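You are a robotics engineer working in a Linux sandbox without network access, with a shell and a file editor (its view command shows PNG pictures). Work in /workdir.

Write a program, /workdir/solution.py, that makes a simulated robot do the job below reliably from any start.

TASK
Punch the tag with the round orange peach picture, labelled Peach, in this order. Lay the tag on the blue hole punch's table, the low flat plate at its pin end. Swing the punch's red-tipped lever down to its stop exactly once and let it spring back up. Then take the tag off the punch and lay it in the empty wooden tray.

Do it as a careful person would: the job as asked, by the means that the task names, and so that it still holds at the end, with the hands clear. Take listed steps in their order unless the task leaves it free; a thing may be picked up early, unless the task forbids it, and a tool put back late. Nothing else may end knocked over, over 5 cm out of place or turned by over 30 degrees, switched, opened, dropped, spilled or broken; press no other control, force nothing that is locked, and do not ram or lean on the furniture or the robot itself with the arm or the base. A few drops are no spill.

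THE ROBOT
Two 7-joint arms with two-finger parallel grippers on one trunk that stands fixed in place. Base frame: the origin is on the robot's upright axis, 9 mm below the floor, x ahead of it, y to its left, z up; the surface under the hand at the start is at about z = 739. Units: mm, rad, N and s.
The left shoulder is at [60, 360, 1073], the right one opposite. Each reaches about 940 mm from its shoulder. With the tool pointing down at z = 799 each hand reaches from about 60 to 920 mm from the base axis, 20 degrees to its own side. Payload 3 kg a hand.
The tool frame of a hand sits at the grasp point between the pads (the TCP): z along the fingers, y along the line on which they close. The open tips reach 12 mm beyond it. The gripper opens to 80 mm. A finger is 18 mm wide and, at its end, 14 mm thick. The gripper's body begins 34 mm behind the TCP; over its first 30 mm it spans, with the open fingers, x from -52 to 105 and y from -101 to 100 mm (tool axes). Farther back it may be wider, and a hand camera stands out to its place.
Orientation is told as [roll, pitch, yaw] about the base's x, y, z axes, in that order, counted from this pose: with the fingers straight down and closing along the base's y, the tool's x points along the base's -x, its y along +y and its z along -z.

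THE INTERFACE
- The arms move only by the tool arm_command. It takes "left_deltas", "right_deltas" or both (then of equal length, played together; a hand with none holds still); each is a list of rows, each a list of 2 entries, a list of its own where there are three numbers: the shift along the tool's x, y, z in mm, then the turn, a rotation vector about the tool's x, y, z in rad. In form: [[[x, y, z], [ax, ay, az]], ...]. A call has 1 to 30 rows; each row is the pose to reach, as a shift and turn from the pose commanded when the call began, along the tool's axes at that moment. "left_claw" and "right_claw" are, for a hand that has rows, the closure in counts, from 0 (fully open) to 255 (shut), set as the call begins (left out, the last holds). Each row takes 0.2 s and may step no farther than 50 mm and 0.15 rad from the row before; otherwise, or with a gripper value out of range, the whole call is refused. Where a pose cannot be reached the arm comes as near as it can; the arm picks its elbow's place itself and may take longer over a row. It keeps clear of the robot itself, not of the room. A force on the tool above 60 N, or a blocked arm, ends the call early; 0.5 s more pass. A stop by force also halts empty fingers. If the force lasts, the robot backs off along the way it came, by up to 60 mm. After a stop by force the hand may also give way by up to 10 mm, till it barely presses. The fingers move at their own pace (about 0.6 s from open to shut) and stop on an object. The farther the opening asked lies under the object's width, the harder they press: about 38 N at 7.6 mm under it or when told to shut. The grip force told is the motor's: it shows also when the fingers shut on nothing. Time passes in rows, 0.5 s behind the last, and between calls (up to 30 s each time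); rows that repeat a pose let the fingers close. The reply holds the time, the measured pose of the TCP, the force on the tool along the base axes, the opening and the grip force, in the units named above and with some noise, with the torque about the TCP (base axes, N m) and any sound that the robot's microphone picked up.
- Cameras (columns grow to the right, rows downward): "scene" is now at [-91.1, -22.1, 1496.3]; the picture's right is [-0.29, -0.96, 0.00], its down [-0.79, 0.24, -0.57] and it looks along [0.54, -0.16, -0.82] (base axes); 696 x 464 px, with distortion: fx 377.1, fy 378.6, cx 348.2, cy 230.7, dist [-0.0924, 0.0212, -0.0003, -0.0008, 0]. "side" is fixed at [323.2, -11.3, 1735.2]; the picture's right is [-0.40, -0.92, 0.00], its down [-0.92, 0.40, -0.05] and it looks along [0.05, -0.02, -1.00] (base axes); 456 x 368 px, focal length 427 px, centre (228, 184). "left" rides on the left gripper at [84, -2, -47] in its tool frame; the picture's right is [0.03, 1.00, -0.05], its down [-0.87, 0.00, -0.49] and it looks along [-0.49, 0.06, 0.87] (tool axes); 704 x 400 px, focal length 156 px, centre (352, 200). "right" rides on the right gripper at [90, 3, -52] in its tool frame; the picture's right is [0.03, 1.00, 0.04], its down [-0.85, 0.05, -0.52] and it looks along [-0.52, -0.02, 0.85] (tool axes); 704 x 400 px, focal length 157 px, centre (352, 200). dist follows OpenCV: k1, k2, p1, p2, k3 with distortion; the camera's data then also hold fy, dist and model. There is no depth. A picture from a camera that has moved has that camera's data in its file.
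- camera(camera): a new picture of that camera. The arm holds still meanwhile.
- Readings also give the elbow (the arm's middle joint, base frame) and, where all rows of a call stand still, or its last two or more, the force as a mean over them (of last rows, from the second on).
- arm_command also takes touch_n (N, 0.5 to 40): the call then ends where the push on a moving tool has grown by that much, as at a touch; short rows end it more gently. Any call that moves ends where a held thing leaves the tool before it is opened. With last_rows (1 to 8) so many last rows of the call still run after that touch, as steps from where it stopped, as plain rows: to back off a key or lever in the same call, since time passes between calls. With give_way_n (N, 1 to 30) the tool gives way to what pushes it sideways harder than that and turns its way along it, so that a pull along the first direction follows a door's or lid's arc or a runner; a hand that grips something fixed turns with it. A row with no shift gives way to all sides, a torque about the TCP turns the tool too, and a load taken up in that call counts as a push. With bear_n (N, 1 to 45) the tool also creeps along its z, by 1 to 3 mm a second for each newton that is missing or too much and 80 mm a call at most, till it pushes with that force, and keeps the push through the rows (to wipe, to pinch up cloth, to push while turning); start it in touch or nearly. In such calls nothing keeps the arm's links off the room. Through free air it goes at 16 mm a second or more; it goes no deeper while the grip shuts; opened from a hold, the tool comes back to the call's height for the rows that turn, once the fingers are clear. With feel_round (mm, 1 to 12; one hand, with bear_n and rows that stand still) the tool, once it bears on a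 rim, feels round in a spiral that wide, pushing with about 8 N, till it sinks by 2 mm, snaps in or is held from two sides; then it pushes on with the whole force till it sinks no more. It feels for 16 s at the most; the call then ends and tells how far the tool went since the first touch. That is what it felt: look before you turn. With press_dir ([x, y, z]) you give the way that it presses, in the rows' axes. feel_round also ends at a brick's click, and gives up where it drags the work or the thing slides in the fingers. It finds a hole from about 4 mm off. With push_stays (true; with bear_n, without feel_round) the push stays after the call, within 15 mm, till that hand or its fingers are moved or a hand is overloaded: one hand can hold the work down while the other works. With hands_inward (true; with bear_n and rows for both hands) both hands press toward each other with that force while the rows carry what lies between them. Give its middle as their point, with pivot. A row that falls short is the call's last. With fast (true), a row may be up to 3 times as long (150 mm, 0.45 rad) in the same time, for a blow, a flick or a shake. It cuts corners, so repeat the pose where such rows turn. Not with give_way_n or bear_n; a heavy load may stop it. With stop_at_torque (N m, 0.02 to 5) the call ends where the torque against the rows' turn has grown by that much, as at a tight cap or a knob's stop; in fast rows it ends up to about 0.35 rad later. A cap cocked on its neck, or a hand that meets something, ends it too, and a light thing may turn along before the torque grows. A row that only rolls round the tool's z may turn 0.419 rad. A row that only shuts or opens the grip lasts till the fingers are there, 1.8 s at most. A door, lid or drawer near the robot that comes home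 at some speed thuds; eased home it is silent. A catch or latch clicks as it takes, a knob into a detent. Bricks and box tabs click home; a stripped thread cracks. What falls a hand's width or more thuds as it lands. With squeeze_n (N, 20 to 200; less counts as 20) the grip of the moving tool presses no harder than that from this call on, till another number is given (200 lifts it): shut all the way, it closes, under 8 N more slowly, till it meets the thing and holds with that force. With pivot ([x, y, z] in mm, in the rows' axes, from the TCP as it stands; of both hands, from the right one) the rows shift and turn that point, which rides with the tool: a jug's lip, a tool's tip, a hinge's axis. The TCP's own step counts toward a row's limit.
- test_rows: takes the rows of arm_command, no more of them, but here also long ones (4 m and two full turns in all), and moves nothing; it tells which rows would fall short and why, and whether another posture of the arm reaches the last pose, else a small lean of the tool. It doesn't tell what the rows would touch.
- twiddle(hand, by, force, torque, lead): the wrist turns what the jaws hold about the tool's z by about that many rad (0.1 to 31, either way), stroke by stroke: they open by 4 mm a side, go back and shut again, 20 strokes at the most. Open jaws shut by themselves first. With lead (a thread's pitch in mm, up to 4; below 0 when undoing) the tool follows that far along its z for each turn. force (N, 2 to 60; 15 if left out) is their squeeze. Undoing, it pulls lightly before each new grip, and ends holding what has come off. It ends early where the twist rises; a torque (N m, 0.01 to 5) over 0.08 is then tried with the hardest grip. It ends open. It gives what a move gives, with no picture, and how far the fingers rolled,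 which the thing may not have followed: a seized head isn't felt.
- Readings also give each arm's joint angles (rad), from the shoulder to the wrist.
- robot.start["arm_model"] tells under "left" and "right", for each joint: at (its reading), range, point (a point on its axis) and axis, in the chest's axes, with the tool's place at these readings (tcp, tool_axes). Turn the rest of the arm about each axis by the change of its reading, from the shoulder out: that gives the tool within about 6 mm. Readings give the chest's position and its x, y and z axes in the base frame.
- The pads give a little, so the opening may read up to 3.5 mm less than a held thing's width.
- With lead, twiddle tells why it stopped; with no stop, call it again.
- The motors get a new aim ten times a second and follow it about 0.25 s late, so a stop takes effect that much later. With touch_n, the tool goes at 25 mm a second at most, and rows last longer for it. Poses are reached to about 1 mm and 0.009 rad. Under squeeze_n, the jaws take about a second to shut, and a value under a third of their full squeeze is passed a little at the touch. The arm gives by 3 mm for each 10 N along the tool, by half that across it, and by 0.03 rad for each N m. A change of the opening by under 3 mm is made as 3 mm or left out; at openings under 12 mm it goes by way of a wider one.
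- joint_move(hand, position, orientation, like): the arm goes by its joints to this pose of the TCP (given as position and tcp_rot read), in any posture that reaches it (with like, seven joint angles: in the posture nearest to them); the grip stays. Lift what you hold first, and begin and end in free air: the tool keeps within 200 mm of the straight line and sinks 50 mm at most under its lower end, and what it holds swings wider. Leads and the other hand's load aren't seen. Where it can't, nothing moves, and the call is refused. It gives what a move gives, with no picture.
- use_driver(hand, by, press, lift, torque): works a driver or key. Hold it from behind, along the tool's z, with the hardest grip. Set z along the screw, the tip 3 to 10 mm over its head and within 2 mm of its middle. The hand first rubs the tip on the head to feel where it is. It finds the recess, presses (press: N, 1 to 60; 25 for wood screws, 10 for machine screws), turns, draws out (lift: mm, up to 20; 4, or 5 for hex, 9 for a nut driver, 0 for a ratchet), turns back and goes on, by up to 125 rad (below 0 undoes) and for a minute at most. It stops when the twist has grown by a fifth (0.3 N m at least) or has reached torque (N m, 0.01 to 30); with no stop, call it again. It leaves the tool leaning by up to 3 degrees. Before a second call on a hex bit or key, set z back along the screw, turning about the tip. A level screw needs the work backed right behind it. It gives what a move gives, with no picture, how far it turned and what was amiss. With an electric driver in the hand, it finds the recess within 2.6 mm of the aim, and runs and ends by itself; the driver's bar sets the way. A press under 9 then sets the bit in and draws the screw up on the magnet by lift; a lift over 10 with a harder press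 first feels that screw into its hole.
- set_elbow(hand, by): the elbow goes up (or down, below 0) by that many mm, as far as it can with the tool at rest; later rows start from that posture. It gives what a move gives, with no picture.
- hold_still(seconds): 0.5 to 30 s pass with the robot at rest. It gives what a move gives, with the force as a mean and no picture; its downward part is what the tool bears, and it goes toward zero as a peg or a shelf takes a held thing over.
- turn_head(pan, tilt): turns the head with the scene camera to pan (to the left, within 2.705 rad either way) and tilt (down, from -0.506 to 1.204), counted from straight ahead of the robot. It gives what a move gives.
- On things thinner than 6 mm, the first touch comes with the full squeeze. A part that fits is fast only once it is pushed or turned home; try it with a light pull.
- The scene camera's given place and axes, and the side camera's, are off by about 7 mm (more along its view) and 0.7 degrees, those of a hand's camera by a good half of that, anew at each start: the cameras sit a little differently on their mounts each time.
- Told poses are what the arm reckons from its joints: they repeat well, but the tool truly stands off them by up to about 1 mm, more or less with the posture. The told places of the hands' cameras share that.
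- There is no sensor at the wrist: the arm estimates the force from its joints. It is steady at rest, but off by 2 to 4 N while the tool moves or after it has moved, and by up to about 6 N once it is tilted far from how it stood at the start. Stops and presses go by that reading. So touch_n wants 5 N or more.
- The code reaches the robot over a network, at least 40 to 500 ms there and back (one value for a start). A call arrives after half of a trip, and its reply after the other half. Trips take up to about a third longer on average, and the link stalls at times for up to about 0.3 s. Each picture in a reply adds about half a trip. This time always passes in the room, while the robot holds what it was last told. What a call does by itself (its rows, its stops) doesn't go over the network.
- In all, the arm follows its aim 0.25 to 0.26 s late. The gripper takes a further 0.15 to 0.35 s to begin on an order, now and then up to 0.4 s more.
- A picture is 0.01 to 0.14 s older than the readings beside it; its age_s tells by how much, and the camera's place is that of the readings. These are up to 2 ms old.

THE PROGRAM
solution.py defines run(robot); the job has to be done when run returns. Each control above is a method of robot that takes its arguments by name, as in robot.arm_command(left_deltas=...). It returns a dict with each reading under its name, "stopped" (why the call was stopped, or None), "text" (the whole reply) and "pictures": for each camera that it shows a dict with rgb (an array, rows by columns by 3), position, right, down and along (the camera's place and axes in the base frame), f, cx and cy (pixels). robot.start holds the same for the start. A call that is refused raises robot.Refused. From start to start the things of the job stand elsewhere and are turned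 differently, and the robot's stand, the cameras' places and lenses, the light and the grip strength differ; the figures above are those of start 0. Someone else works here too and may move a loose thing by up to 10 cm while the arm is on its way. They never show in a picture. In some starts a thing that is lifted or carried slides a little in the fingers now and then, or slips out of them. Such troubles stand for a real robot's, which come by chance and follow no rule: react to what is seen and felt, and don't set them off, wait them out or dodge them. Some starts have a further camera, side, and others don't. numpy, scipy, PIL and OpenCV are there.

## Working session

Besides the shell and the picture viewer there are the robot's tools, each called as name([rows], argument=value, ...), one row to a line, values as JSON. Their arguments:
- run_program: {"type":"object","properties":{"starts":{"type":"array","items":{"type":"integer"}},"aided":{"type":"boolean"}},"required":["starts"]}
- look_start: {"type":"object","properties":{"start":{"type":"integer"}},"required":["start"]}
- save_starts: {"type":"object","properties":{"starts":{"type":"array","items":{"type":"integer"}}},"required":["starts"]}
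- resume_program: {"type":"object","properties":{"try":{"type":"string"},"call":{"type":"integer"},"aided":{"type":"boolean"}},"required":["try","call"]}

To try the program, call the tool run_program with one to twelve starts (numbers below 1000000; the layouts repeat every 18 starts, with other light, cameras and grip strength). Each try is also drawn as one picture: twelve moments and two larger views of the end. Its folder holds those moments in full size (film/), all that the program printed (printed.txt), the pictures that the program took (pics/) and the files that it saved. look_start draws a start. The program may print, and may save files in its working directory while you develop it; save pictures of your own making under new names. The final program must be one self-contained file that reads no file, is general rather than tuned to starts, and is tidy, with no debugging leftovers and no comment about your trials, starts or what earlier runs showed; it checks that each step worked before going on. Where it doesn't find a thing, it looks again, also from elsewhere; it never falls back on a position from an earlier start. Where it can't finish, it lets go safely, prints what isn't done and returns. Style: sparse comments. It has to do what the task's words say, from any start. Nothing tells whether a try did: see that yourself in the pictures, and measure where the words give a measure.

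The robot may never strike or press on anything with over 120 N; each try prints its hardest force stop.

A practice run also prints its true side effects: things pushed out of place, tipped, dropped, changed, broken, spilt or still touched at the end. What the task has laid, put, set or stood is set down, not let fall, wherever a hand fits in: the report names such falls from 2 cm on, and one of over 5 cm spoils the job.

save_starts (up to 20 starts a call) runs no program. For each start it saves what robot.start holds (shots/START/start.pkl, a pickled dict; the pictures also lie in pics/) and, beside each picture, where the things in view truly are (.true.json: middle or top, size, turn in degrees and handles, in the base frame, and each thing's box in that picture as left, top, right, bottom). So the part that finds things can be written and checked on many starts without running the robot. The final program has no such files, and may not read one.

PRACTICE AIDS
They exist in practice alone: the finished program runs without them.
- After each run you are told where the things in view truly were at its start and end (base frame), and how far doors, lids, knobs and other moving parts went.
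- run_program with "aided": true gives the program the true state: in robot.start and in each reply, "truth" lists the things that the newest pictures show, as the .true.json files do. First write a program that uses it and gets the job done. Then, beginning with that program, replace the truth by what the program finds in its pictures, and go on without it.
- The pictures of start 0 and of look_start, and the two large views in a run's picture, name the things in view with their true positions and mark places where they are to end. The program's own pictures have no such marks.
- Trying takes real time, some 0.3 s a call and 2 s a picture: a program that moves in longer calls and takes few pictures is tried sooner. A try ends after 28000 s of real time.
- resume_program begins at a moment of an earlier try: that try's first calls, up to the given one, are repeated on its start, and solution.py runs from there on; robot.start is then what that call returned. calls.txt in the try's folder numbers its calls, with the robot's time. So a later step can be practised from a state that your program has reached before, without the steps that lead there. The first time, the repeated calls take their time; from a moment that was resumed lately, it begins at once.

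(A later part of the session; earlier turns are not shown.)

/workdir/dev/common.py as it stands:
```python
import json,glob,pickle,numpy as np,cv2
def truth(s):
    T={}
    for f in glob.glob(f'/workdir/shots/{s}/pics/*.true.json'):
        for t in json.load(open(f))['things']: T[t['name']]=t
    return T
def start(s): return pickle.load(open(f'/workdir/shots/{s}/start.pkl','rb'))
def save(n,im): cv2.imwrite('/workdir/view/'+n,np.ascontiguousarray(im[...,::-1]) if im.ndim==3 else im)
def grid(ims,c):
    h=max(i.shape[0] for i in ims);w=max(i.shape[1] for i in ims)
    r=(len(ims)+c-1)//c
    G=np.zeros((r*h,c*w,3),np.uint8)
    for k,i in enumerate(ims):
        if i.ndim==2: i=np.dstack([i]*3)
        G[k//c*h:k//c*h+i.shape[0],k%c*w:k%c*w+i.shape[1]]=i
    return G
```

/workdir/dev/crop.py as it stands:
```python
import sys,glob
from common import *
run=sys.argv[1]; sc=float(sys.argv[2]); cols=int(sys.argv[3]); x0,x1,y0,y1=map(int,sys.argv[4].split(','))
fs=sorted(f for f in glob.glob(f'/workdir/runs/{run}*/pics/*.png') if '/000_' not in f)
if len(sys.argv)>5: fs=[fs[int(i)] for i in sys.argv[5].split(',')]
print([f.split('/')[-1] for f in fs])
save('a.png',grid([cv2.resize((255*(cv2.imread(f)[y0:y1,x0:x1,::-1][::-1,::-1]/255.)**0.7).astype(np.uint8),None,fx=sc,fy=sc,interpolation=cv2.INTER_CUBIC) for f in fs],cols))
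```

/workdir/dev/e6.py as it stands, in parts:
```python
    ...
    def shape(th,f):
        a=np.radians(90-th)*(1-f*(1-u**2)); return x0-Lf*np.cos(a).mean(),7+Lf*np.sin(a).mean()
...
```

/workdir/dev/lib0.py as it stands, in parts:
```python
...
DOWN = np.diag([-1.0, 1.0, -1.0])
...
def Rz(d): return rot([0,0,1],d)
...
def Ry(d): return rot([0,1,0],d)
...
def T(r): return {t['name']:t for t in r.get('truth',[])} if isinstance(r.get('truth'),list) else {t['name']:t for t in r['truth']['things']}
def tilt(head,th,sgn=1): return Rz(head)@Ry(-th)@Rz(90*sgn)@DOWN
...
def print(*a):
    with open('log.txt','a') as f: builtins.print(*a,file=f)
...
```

```bash
cd /workdir/dev; for s in 0 6; do sed 's/| err.*w \(.*\) F \[[^]]*\]/w\1/; s/, /,/g' ../runs/007_start$s/log.txt | tail -n +3; done;  python3 crop.py 007_start0 1.2 5 230,530,90,330
```

```text
 9 12 th40 w46 w46.1 | [[1,30,21],[1,-30,21],[104,-30,21],[103,30,21],[52,1,21]]
closed w1.6 | [[17,31,33],[17,-30,33],[115,-31,20],[115,30,20],[65,0,22]]
up w1.6 | [[18,31,94],[19,-29,94],[96,-30,27],[96,30,27],[57,1,60]]
in tool [[-30.5,1.6,0.5],[29.5,1.0,1.0],[30.2,-15.0,101.8],[-29.8,-15.1,102.0]]
 -137 91 th45 w0 w1.6 | [[-146,30,99],[-147,-30,99],[-64,-30,38],[-64,31,38],[-106,0,68]]
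 -122 79 th45 w0 w1.6 | [[-131,31,87],[-131,-29,87],[-48,-29,26],[-49,31,26],[-91,1,56]]
 -136 57 th45 w0 w1.6 | [[-145,31,64],[-145,-29,64],[-58,-29,12],[-57,32,12],[-102,1,37]]
 -143 35 th45 w0 w1.6 | [[-152,31,42],[-152,-30,42],[-56,-30,12],[-57,31,12],[-107,0,22]]
 -88 35 th45 w0 w1.6 | [[-98,30,42],[-98,-30,42],[-2,-30,12],[-2,30,12],[-51,0,22]]
open w20.5 | [[-102,30,33],[-102,-30,33],[-2,-30,12],[-2,30,12],[-52,0,20]]
open w55.4 | [[-104,31,14],[-105,-30,14],[-2,-30,12],[-2,30,12],[-53,0,12]]
back w55.4 | [[-104,31,14],[-105,-30,14],[-2,-30,12],[-2,30,12],[-53,0,12]]
lever 0 1.3 [ 0.5 -0.1  0.7] 91.39999999999998 [0.6 1.7 2.7]
lever 3 4.1 [-0.1 -0.1 -0. ] 85.10000000000002 [0.5 0.  3.1]
lever 7 7.6 [-0.6 -0.3  1. ] 78.5 [0.7 0.6 3.6]
lever 12 10.7 [0.2 0.3 4. ] 71.89999999999998 [-1.5  0.6  8.3]
lever 17 13.6 [1.3 1.1 7.9] 66.20000000000005 [-2.5 -3.  16.1]
lever 20 20.5 [1.1 0.4 1.4] 53.89999999999998 [1.8 0.  4.1]
lever 22 21.0 [1.4 0.5 4.1] 52.700000000000045 [ 0.7 -0.7  8.6]
lever 23 21.0 [1.6 0.5 6. ] 52.700000000000045 [-0.6 -1.7 12.1]
lever 24 21.0 [1.8 0.5 7.9] 52.700000000000045 [-2.2 -2.9 15.9]
lever 25 21.0 [2.1 0.4 9.9] 52.700000000000045 [-1.5 -4.  19.1]
lever 26 21.0 [ 2.4  0.4 11.7] 52.60000000000002 [-2.3 -4.4 20.9]
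lever 27 21.0 [ 2.7  0.4 13.6] 52.60000000000002 [-3.9 -5.7 24.7]
lever 28 21.0 [ 3.   0.3 15.5] 52.60000000000002 [-3.1 -6.9 27.7]
 -118 90 th38 w44 w44.2 | [[-103,30,14],[-103,-31,14],[0,-30,12],[-1,32,12],[-51,0,12]]
 -115 15 th38 w44 w44.2 | [[-103,30,14],[-103,-31,14],[0,-30,12],[-1,32,12],[-51,0,12]]
STOP stopped in row 8 (right hand): the force on the tool changed by as much as was asked; the commanded pose now lies on the row's line,as far along as the tool got
 -115 0 th38 w44 w44.2 | [[-103,30,14],[-103,-31,14],[0,-30,12],[-1,32,12],[-51,0,12]]
   TEXT ["stopped in row 8 (right hand): the force on the tool changed by as much as was asked; the commanded pose now lies on the row's line,as far along as the tool got"]
zt 10.19931849955492
 -99 10 th38 w44 w44.2 | [[-102,30,14],[-102,-30,14],[1,-30,12],[1,31,12],[-51,0,12]]
 -96 18 th38 w44 w44.2 | [[-99,30,23],[-100,-30,23],[2,-30,12],[3,31,12],[-49,0,16]]
closed w1.6 | [[-91,30,45],[-91,-30,45],[1,-30,12],[1,31,12],[-49,0,21]]
out w1.6 | [[-145,30,45],[-145,-30,45],[-54,-29,12],[-55,31,12],[-103,1,21]]
up w1.6 | [[-145,29,115],[-145,-31,115],[-82,-30,34],[-83,30,34],[-114,-1,75]]
in tool [[-29.8,0.8,-5.8],[30.5,0.2,-5.6],[29.9,1.1,96.6],[-30.4,1.7,96.4]]
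40 every row is in reach
 2 97 th40 w0 w1.6 | [[-11,29,109],[-10,-31,109],[55,-30,30],[55,31,30],[22,0,70]]
 2 72 th40 w0 w1.6 | [[-11,30,84],[-10,-30,84],[55,-29,5],[55,31,5],[22,0,45]]
 -5 65 th40 w0 w1.6 | [[-18,30,78],[-17,-31,77],[54,-29,4],[54,31,4],[17,0,40]]
 -11 57 th40 w0 w1.6 | [[-24,30,70],[-23,-30,70],[54,-29,4],[54,31,4],[13,0,35]]
 -16 49 th40 w0 w1.6 | [[-29,31,62],[-28,-31,61],[54,-29,4],[54,31,4],[10,1,29]]
 -20 40 th40 w0 w1.6 | [[-33,30,52],[-33,-30,52],[55,-29,4],[55,31,4],[8,1,23]]
 -22 30 th40 w0 w1.6 | [[-36,30,43],[-36,-30,42],[55,-29,4],[55,31,4],[7,1,16]]
 -24 20 th40 w0 w1.6 | [[-38,31,33],[-37,-30,32],[56,-29,4],[56,31,4],[6,1,11]]
open w19.2 | [[-31,30,6],[-32,-30,6],[71,-30,4],[71,30,4],[20,1,4]]
open w38.4 | [[-37,32,6],[-37,-28,6],[66,-29,4],[66,31,4],[14,1,4]]
up w40.3 | [[-39,31,6],[-40,-30,6],[63,-30,4],[63,31,4],[12,0,4]]
 7 12 th40 w46 w46.1 | [[1,29,19],[1,-29,19],[99,-28,19],[98,29,19],[50,0,19]]
closed w1.4 | [[18,29,30],[18,-28,31],[113,-29,19],[112,29,19],[64,0,20]]
up w1.4 | [[18,29,92],[18,-28,92],[95,-28,31],[94,29,30],[56,0,61]]
in tool [[-28.8,1.2,3.8],[28.5,1.1,4.0],[28.1,-18.6,99.8],[-29.2,-17.8,100.3]]
 -134 90 th45 w0 w1.4 | [[-141,29,95],[-141,-28,95],[-59,-28,41],[-59,29,41],[-100,1,67]]
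 -119 78 th45 w0 w1.4 | [[-126,28,82],[-126,-29,82],[-44,-29,28],[-45,29,28],[-86,0,54]]
 -133 56 th45 w0 w1.4 | [[-139,29,61],[-139,-29,61],[-55,-29,11],[-55,29,11],[-98,0,35]]
 -140 34 th45 w0 w1.4 | [[-147,29,39],[-147,-28,39],[-55,-29,11],[-55,29,11],[-103,0,21]]
 -87 34 th45 w0 w1.4 | [[-94,29,39],[-93,-28,39],[-2,-29,11],[-2,29,11],[-49,0,20]]
open w20.4 | [[-98,29,30],[-97,-28,30],[-2,-29,11],[-2,29,11],[-50,0,18]]
open w55.4 | [[-100,30,13],[-100,-28,14],[-2,-29,11],[-2,29,11],[-50,1,12]]
back w55.4 | [[-100,30,13],[-100,-28,14],[-2,-29,11],[-2,29,11],[-50,1,12]]
lever 0 1.0 [ 0.3 -0.2  0.2] 87.89999999999998 [-0.2 -0.4  1.7]
lever 3 3.8 [-0.4 -0.2  0.4] 82.60000000000002 [-0.2 -0.1  2. ]
lever 7 7.5 [-0.1 -0.5  0.2] 75.10000000000002 [-2.   0.3  1.5]
lever 12 10.7 [-0.5 -0.1  3.2] 68.89999999999998 [-2.8 -1.3  6.4]
lever 17 13.5 [0.2 0.5 7.1] 63.39999999999998 [-4.5 -3.2 13.4]
lever 20 15.1 [0.9 0.5 9.5] 60.200000000000045 [-4.5 -4.4 17.3]
lever 22 21.0 [ 0.7 -0.1  3.4] 50.39999999999998 [-0.2 -2.2  7.6]
lever 23 21.0 [ 0.9 -0.   5.1] 50.200000000000045 [-0.6 -2.9  9.1]
lever 24 21.0 [ 1.2 -0.   6.8] 50.10000000000002 [-2.5 -4.5 13.5]
lever 25 21.0 [1.5 0.1 8.7] 50.10000000000002 [-3.8 -5.6 17.1]
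lever 26 21.0 [ 1.8 -0.  10.5] 50.10000000000002 [-2.4 -4.8 19.6]
lever 27 21.0 [ 2.1 -0.  12.4] 50.10000000000002 [-3.1 -5.4 21.3]
lever 28 21.0 [ 2.5  0.1 14.1] 50.0 [-4.7 -6.6 25.1]
 -115 90 th38 w44 w44.0 | [[-100,29,13],[-99,-28,14],[-2,-28,11],[-2,30,11],[-50,1,12]]
 -112 15 th38 w44 w44.0 | [[-100,29,13],[-99,-28,14],[-2,-28,11],[-2,30,11],[-50,1,12]]
STOP stopped in row 8 (right hand): the force on the tool changed by as much as was asked; the commanded pose now lies on the row's line,as far along as the tool got
 -112 0 th38 w44 w44.0 | [[-100,29,13],[-99,-28,14],[-2,-28,11],[-2,30,11],[-50,1,12]]
   TEXT ["stopped in row 8 (right hand): the force on the tool changed by as much as was asked; the commanded pose now lies on the row's line,as far along as the tool got"]
zt 9.499318499554875
 -96 10 th38 w44 w44.0 | [[-99,29,13],[-98,-29,14],[-1,-28,11],[-1,30,11],[-49,1,12]]
 -93 17 th38 w44 w44.0 | [[-96,30,22],[-96,-28,22],[1,-28,11],[1,29,11],[-47,1,15]]
closed w1.5 | [[-87,30,45],[-86,-28,45],[-1,-28,11],[-1,30,11],[-47,1,20]]
out w1.5 | [[-142,29,46],[-141,-29,46],[-56,-28,11],[-56,30,11],[-103,0,20]]
up w1.5 | [[-141,30,116],[-141,-28,116],[-81,-27,38],[-82,30,38],[-111,1,77]]
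in tool [[-29.5,-0.2,-6.9],[28.5,0.1,-6.5],[27.0,1.2,91.9],[-30.1,1.8,90.9]]
40 every row is in reach
 3 93 th40 w0 w1.5 | [[-9,29,108],[-9,-29,108],[53,-28,32],[52,30,33],[23,0,70]]
 3 68 th40 w0 w1.5 | [[-9,30,83],[-8,-29,83],[53,-28,7],[53,30,8],[23,0,45]]
 -4 61 th40 w0 w1.5 | [[-16,29,77],[-16,-29,77],[49,-28,4],[48,30,4],[16,0,40]]
 -9 54 th40 w0 w1.5 | [[-22,29,70],[-21,-29,70],[50,-28,4],[50,30,4],[13,0,35]]
 -14 46 th40 w0 w1.5 | [[-26,30,62],[-26,-28,62],[51,-27,4],[51,30,4],[10,1,30]]
 -17 38 th40 w0 w1.5 | [[-29,30,53],[-29,-29,53],[53,-28,4],[52,31,4],[9,1,23]]
 -19 29 th40 w0 w1.5 | [[-32,29,45],[-31,-28,45],[53,-28,4],[52,30,4],[7,1,18]]
 -21 19 th40 w0 w1.5 | [[-35,29,37],[-34,-29,37],[51,-27,4],[51,30,4],[5,0,12]]
STOP stopped in row 1 (right hand): the force on the tool passed its limit at 79 N (the readings are from after the stop); the commanded pose is now the measured one
open w1.9 | [[-34,30,36],[-33,-28,36],[54,-27,4],[53,32,4],[7,2,12]]
open w39.1 | [[-33,30,6],[-33,-28,6],[64,-27,4],[65,31,4],[16,2,4]]
up w39.8 | [[-34,31,6],[-33,-27,6],[64,-27,4],[64,30,4],[15,2,4]]
['009_right.png', '026_right.png', '044_right.png', '047_right.png', '054_right.png', '057_right.png', '059_right.png', '073_right.png', '078_right.png', '080_right.png']
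```

View /workdir/view/a.png

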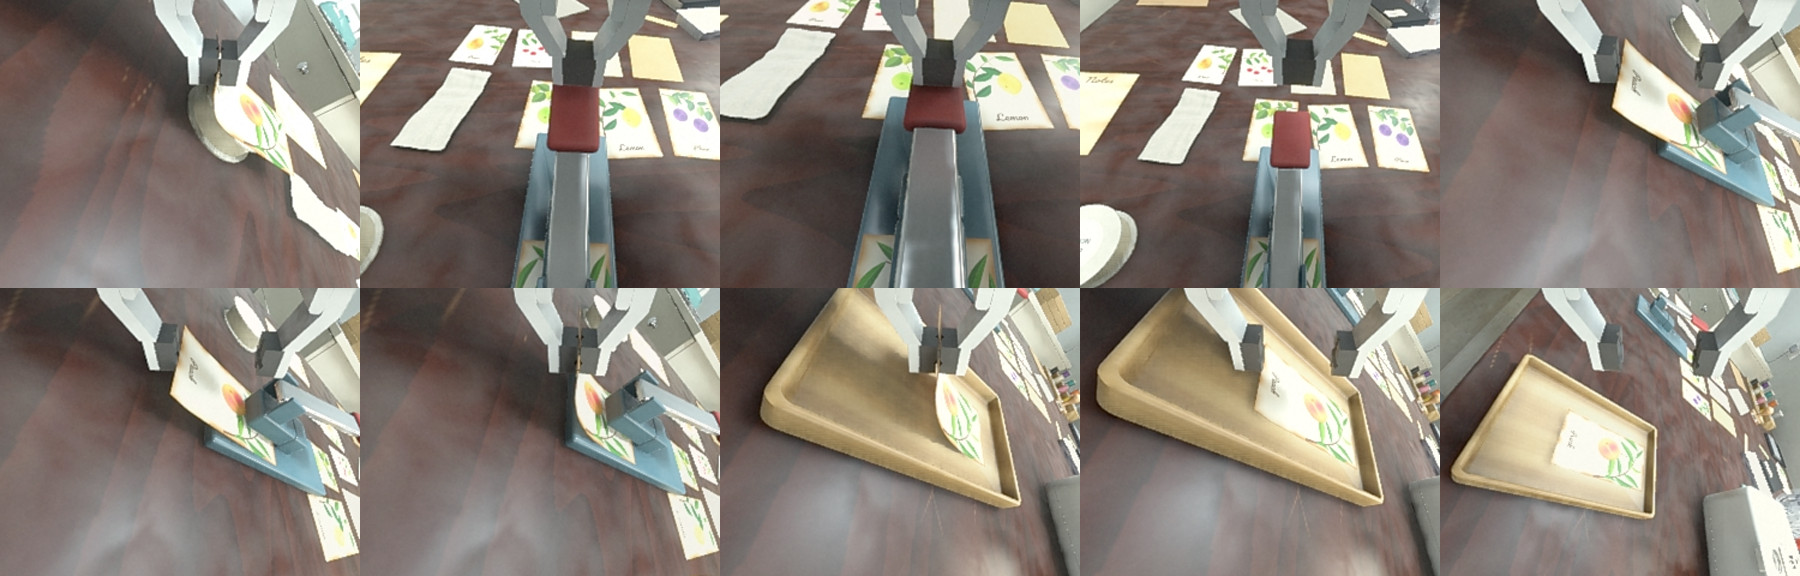

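save_starts(starts=[18,19,20,21,22,23,24,25,26,27,28,29,30,31,32,33,34,35,36,37])

```text
shots/18: start.pkl, pics/000_scene.true.json, pics/000_right.true.json, pics/000_left.true.json, pics/000_side.true.json
shots/19: start.pkl, pics/000_scene.true.json, pics/000_right.true.json, pics/000_left.true.json, pics/000_side.true.json
shots/20: start.pkl, pics/000_scene.true.json, pics/000_right.true.json, pics/000_left.true.json, pics/000_side.true.json
shots/21: start.pkl, pics/000_scene.true.json, pics/000_right.true.json, pics/000_left.true.json, pics/000_side.true.json
shots/22: start.pkl, pics/000_scene.true.json, pics/000_right.true.json, pics/000_left.true.json, pics/000_side.true.json
shots/23: start.pkl, pics/000_scene.true.json, pics/000_right.true.json, pics/000_left.true.json, pics/000_side.true.json
shots/24: start.pkl, pics/000_scene.true.json, pics/000_right.true.json, pics/000_left.true.json, pics/000_side.true.json
shots/25: start.pkl, pics/000_scene.true.json, pics/000_right.true.json, pics/000_left.true.json, pics/000_side.true.json
shots/26: start.pkl, pics/000_scene.true.json, pics/000_right.true.json, pics/000_left.true.json, pics/000_side.true.json
shots/27: start.pkl, pics/000_scene.true.json, pics/000_right.true.json, pics/000_left.true.json, pics/000_side.true.json
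shots/28: start.pkl, pics/000_scene.true.json, pics/000_right.true.json, pics/000_left.true.json, pics/000_side.true.json
shots/29: start.pkl, pics/000_scene.true.json, pics/000_right.true.json, pics/000_left.true.json, pics/000_side.true.json
shots/30: start.pkl, pics/000_scene.true.json, pics/000_right.true.json, pics/000_left.true.json, pics/000_side.true.json
shots/31: start.pkl, pics/000_scene.true.json, pics/000_right.true.json, pics/000_left.true.json, pics/000_side.true.json
shots/32: start.pkl, pics/000_scene.true.json, pics/000_right.true.json, pics/000_left.true.json, pics/000_side.true.json
shots/33: start.pkl, pics/000_scene.true.json, pics/000_right.true.json, pics/000_left.true.json, pics/000_side.true.json
shots/34: start.pkl, pics/000_scene.true.json, pics/000_right.true.json, pics/000_left.true.json, pics/000_side.true.json
shots/35: start.pkl, pics/000_scene.true.json, pics/000_right.true.json, pics/000_left.true.json, pics/000_side.true.json
shots/36: start.pkl, pics/000_scene.true.json, pics/000_right.true.json, pics/000_left.true.json, pics/000_side.true.json
shots/37: start.pkl, pics/000_scene.true.json, pics/000_right.true.json, pics/000_left.true.json, pics/000_side.true.json
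```

save_starts(starts=[38,39,40,41,42,43,44,45,46,47,48,49,50,51,52,53,54,55,56,57])

```text
shots/38: start.pkl, pics/000_scene.true.json, pics/000_right.true.json, pics/000_left.true.json, pics/000_side.true.json
shots/39: start.pkl, pics/000_scene.true.json, pics/000_right.true.json, pics/000_left.true.json, pics/000_side.true.json
shots/40: start.pkl, pics/000_scene.true.json, pics/000_right.true.json, pics/000_left.true.json, pics/000_side.true.json
shots/41: start.pkl, pics/000_scene.true.json, pics/000_right.true.json, pics/000_left.true.json, pics/000_side.true.json
shots/42: start.pkl, pics/000_scene.true.json, pics/000_right.true.json, pics/000_left.true.json, pics/000_side.true.json
shots/43: start.pkl, pics/000_scene.true.json, pics/000_right.true.json, pics/000_left.true.json, pics/000_side.true.json
shots/44: start.pkl, pics/000_scene.true.json, pics/000_right.true.json, pics/000_left.true.json, pics/000_side.true.json
shots/45: start.pkl, pics/000_scene.true.json, pics/000_right.true.json, pics/000_left.true.json, pics/000_side.true.json
shots/46: start.pkl, 
shots/47: start.pkl, pics/000_scene.true.json, pics/000_right.true.json, pics/000_left.true.json, pics/000_side.true.json
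shots/48: start.pkl, pics/000_scene.true.json, pics/000_right.true.json, pics/000_left.true.json, pics/000_side.true.json
shots/49: start.pkl, pics/000_scene.true.json, pics/000_right.true.json, pics/000_left.true.json, pics/000_side.true.json
shots/50: start.pkl, pics/000_scene.true.json, pics/000_right.true.json, pics/000_left.true.json, pics/000_side.true.json
shots/51: start.pkl, pics/000_scene.true.json, pics/000_right.true.json, pics/000_left.true.json, pics/000_side.true.json
shots/52: start.pkl, pics/000_scene.true.json, pics/000_right.true.json, pics/000_left.true.json, pics/000_side.true.json
shots/53: start.pkl, pics/000_scene.true.json, pics/000_right.true.json, pics/000_left.true.json, pics/000_side.true.json
shots/54: start.pkl, pics/000_scene.true.json, pics/000_right.true.json, pics/000_left.true.json, pics/000_side.true.json
shots/55: start.pkl, pics/000_scene.true.json, pics/000_right.true.json, pics/000_left.true.json, pics/000_side.true.json
shots/56: start.pkl, pics/000_scene.true.json, pics/000_right.true.json, pics/000_left.true.json, pics/000_side.true.json
shots/57: start.pkl, pics/000_scene.true.json, pics/000_right.true.json, pics/000_left.true.json, pics/000_side.true.json
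```

```bash
cd /workdir/dev
python3 -c "
from common import *
import collections
C=collections.Counter()
for s in range(58):
    d=start(s)
    for c,p in d['pictures'].items(): C[(c,p.get('model'),p['rgb'].shape if c!='side' else 0,round(p['f']/20)*20 if c in('left','right') else 0)]+=1
print(C)
save('a.png',grid([cv2.resize(start(s)['pictures']['right']['rgb'][:280,150:],None,fx=.7,fy=.7,interpolation=cv2.INTER_AREA) for s in range(18,48)],5))
"
```

```text
Counter({('scene', 'radial', (464, 696, 3), 0): 58, ('side', None, 0, 0): 58, ('right', None, (400, 704, 3), 160): 34, ('left', None, (400, 704, 3), 160): 29, ('left', None, (400, 704, 3), 180): 28, ('right', None, (400, 704, 3), 180): 23, ('right', None, (400, 704, 3), 200): 1, ('left', None, (400, 704, 3), 200): 1})
```

View /workdir/view/a.png

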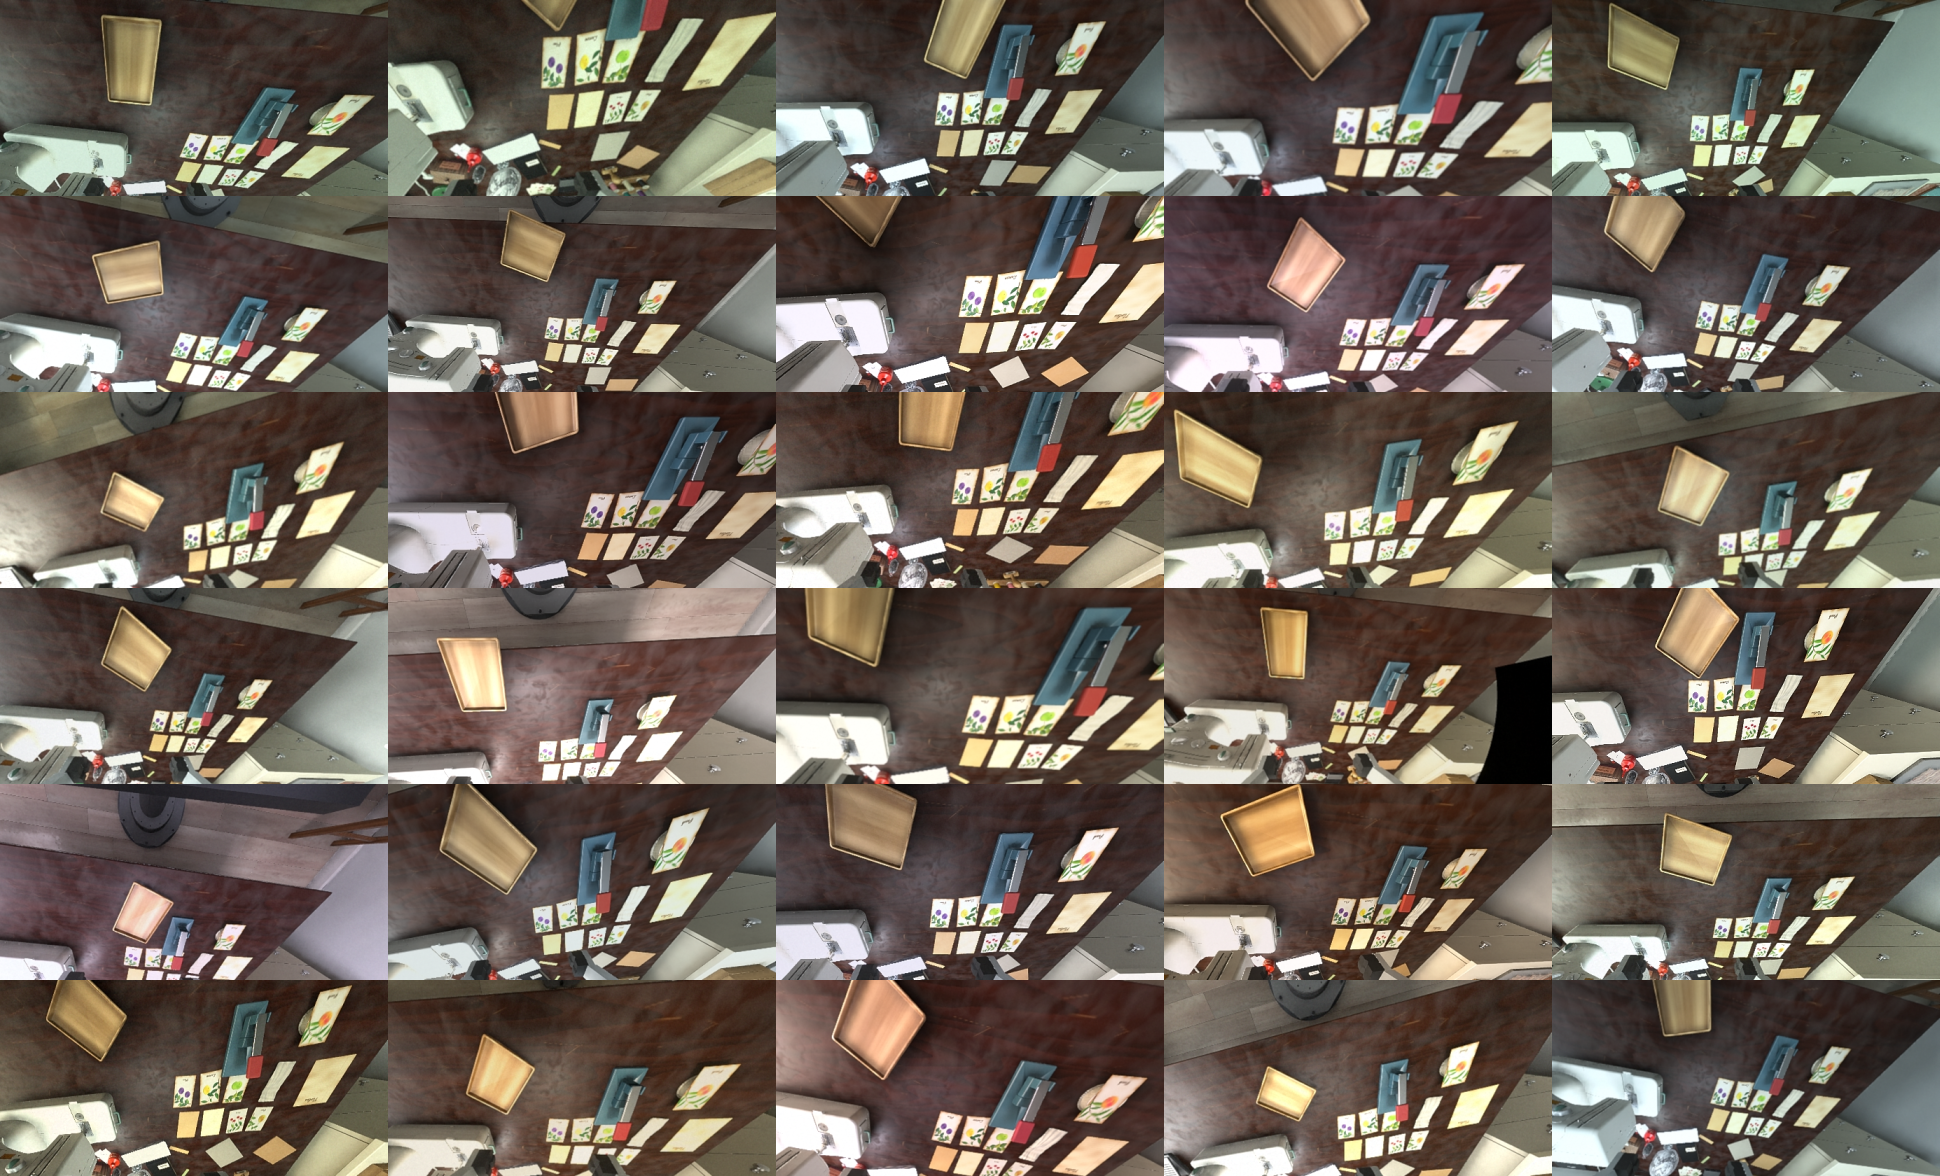

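```bash
cd /workdir/dev; ls ../shots/46 ../shots/46/pics | head -20; python3 -c "
from common import *
from scipy.spatial.transform import Rotation as Rot
np.set_printoptions(suppress=True,linewidth=200,precision=2)
A=[]
for s in range(58):
    d=start(s)
    for c in('left','right'):
        p=d['pictures'][c];R=Rot.from_euler('xyz',d[c+'_tcp_rot']).as_matrix()@np.diag([-1,1,-1])
        A.append(np.r_[R.T@(p['position']-d[c+'_position']),R.T@p['along'],R.T@p['right'],p['f']])
A=np.array(A);print(A.min(0));print(A.max(0))
for s in (0,18,36,54,2,20,38,56,6,24,42):
    t=truth(s);print(s,t['peach tag']['centre'],t['peach tag']['own_corners'][0],t['tag punch\'s table']['top'],t['tag punch\'s table']['size'],t['wooden tag tray']['centre'],t['wooden tag tray']['size'],t['wooden tag tray']['yaw'],t.get('cream ribbon reel',{}).get('size'),start(s)['right_position'])
B=[]
for s in range(58):
    t=truth(s)
    if not t: continue
    d=start(s);z=t['wooden tag tray']['foot_top_z'][0]
    B.append([z,z/t['tag punch\'s table']['size'][1]*103,d['left_position'][2]-z,d['right_position'][2]-z,*d['right_position'][:2],*d['left_position'][:2],t['peach tag']['centre'][2]-z,d['pictures']['scene']['f']])
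B=np.array(B);print(B.min(0));print(B.max(0))
"
```

```text
../shots/46:
pics
start.pkl

../shots/46/pics:
000_left.json
000_left.png
000_right.json
000_right.png
000_scene.json
000_scene.png
000_side.json
000_side.png
[ 83.3   -6.3  -52.1   -0.63  -0.07   0.78  -0.12   0.99  -0.1  150.8 ]
[ 94.8    7.4  -44.6   -0.49   0.07   0.87   0.1    1.     0.11 191.5 ]
0 [574.0, 231.0, 760.0] [524.0, 262.0, 760.0] [523.0, 70.0, 751.0] [68.0, 103.0] [462.0, -288.0, 748.0] [161.0, 118.0, 17.0] -5.0 [64.0, 64.0, 20.0] [559.7, -250.2, 1023.9]
18 [574.0, 231.0, 760.0] [524.0, 262.0, 760.0] [523.0, 70.0, 751.0] [68.0, 103.0] [462.0, -288.0, 748.0] [161.0, 118.0, 17.0] -5.0 [64.0, 64.0, 20.0] [563.6, -243.3, 997.9]
36 [574.0, 231.0, 760.0] [524.0, 262.0, 760.0] [523.0, 70.0, 751.0] [68.0, 103.0] [462.0, -288.0, 748.0] [161.0, 118.0, 17.0] -5.0 [64.0, 64.0, 20.0] [541.7, -222.5, 1094.9]
54 [574.0, 231.0, 760.0] [524.0, 262.0, 760.0] [523.0, 70.0, 751.0] [68.0, 103.0] [462.0, -288.0, 748.0] [161.0, 118.0, 17.0] -5.0 [64.0, 64.0, 20.0] [608.5, -273.2, 1012.4]
2 [541.0, 291.0, 816.0] [485.0, 323.0, 816.0] [494.0, 111.0, 808.0] [75.0, 113.0] [485.0, -31.0, 805.0] [182.0, 134.0, 20.0] 158.0 [68.0, 68.0, 20.0] [557.7, -125.4, 1109.5]
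20 [541.0, 291.0, 816.0] [484.0, 323.0, 816.0] [494.0, 111.0, 808.0] [75.0, 113.0] [485.0, -31.0, 805.0] [182.0, 134.0, 20.0] 158.0 [68.0, 68.0, 20.0] [658.9, -155.8, 1151.7]
38 [541.0, 291.0, 816.0] [485.0, 323.0, 816.0] [494.0, 111.0, 808.0] [75.0, 113.0] [485.0, -31.0, 805.0] [182.0, 134.0, 20.0] 158.0 [68.0, 68.0, 20.0] [408.3, -42.2, 1089.4]
56 [541.0, 291.0, 816.0] [485.0, 323.0, 816.0] [494.0, 111.0, 808.0] [75.0, 113.0] [485.0, -31.0, 805.0] [182.0, 134.0, 20.0] 158.0 [68.0, 68.0, 20.0] [578.2, -55.4, 1154.5]
6 [545.0, 247.0, 713.0] [493.0, 271.0, 713.0] [516.0, 88.0, 705.0] [65.0, 99.0] [449.0, -151.0, 702.0] [152.0, 120.0, 16.0] -104.0 [59.0, 59.0, 19.0] [566.4, -183.8, 954.6]
24 [545.0, 247.0, 713.0] [493.0, 271.0, 713.0] [516.0, 88.0, 705.0] [65.0, 99.0] [449.0, -151.0, 702.0] [152.0, 120.0, 16.0] -104.0 [59.0, 59.0, 19.0] [582.7, -115.3, 1040.8]
42 [545.0, 247.0, 713.0] [493.0, 271.0, 713.0] [516.0, 88.0, 705.0] [65.0, 99.0] [449.0, -151.0, 702.0] [152.0, 120.0, 16.0] -104.0 [59.0, 59.0, 19.0] [491.6, -147.2, 993.1]
[ 694.    719.19  257.7   257.7   408.3  -308.    377.1   141.1    19.    272.9 ]
[816.  739.  369.5 369.6 686.   32.8 615.7 483.9  22.  403.4]
```

```bash
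cd /workdir/dev; cat > p0_head.py <<'E'
"""Punch the peach tag and lay it in the wooden tray."""
import cv2
import numpy as np
from scipy import ndimage
from scipy.optimize import least_squares
from scipy.spatial.transform import Rotation

UP = np.array([0.0, 0.0, 1.0])
DOWN = np.diag([-1.0, 1.0, -1.0])


def about(axis, degrees):
    return Rotation.from_euler(axis, degrees, degrees=True).as_matrix()


def unit(v):
    return v / np.linalg.norm(v, axis=-1, keepdims=True)


def bearing(v):
    return np.degrees(np.arctan2(v[1], v[0]))


def wrap(degrees, period=360):
    return (degrees + period / 2) % period - period / 2


class View:
    """A picture with its camera; mount corrects the camera's turn and place in its own axes."""

    def __init__(self, picture, mount=np.zeros(6)):
        self.rgb = np.asarray(picture["rgb"], np.float32)
        self.told_axes = np.array([picture[k] for k in ("right", "down", "along")], float).T
        self.told_place = np.array(picture["position"], float)
        self.focal = np.array([picture["f"], picture.get("fy", picture["f"])])
        self.centre = np.array([picture["cx"], picture["cy"]]) - 0.5
        self.dist = picture.get("dist")
        self.remount(mount)

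    def remount(self, mount):
        self.axes = self.told_axes @ Rotation.from_rotvec(mount[:3]).as_matrix()
        self.place = self.told_place + self.told_axes @ mount[3:]

    def project(self, points):
        q = (points - self.place) @ self.axes
        xy = q[..., :2] / np.maximum(q[..., 2:], 1.0)
        if self.dist is not None:
            r2 = np.minimum((xy ** 2).sum(-1, keepdims=True), 4.0)
            xy = xy * (1 + self.dist[0] * r2 + self.dist[1] * r2 ** 2)
        return xy * self.focal + self.centre

    def ray(self, pixels):
        xy = (pixels - self.centre) / self.focal
        return np.concatenate([xy, np.ones_like(xy[..., :1])], -1) @ self.axes.T

    def on_level(self, pixels, z):
        ray = self.ray(pixels)
        return self.place + ray * (z - self.place[2]) / ray[..., 2:]

    def at(self, pixels):
        """Colours at these pixels; NaN outside the picture."""
        flat = np.clip(pixels, -9, 9999).reshape(-1, 2).astype(np.float32)
        rows = np.resize(flat, (len(flat) // 1024 + 1, 1024, 2))
        out = cv2.remap(self.rgb, rows, None, cv2.INTER_LINEAR, borderValue=(np.nan,) * 3)
        return out.reshape(-1, 3)[:len(flat)].reshape(pixels.shape[:-1] + (3,))

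    def colours(self, points):
        return self.at(self.project(points))


def level_grid(z, step, xs=(230, 950), ys=(-620, 620)):
    x, y = np.meshgrid(np.arange(*xs, step), np.arange(*ys, step), indexing="ij")
    return np.stack([x, y, np.full(x.shape, float(z))], -1)
E
cat > t1.py <<'E'
from common import *
from p0_head import *
ims=[];acc=[]
for s in range(18,46):
    t=truth(s);d=start(s);c=np.array(t['peach tag']['own_corners'])
    u,v=np.meshgrid(np.linspace(.7,-.7,100),np.linspace(.8,-.8,68),indexing='ij')
    P=c.mean(0)+u[...,None]*(c[3]+c[2]-c[1]-c[0])/2+v[...,None]*(c[0]+c[3]-c[1]-c[2])/2
    ims.append(np.vstack([np.nan_to_num(View(d['pictures'][k]).colours(P)).astype(np.uint8) for k in('scene','left','right')]))
top=[]
for s in (0,3,11,16):
    z=truth(s)['wooden tag tray']['foot_top_z'][0]
    im=(255*(np.nan_to_num(View(start(s)['pictures']['scene']).colours(level_grid(z,2.6,(100,950))))/255)**.6).astype(np.uint8)
    for x in range(200,900,100): im[int((x-100)/2.6),::6]=[0,255,0]
    top.append(im[::-1,::-1])
save('a.png',grid([np.hstack(ims),np.hstack(top)],1))
E
python3 t1.py
```

```text
(no output)
```

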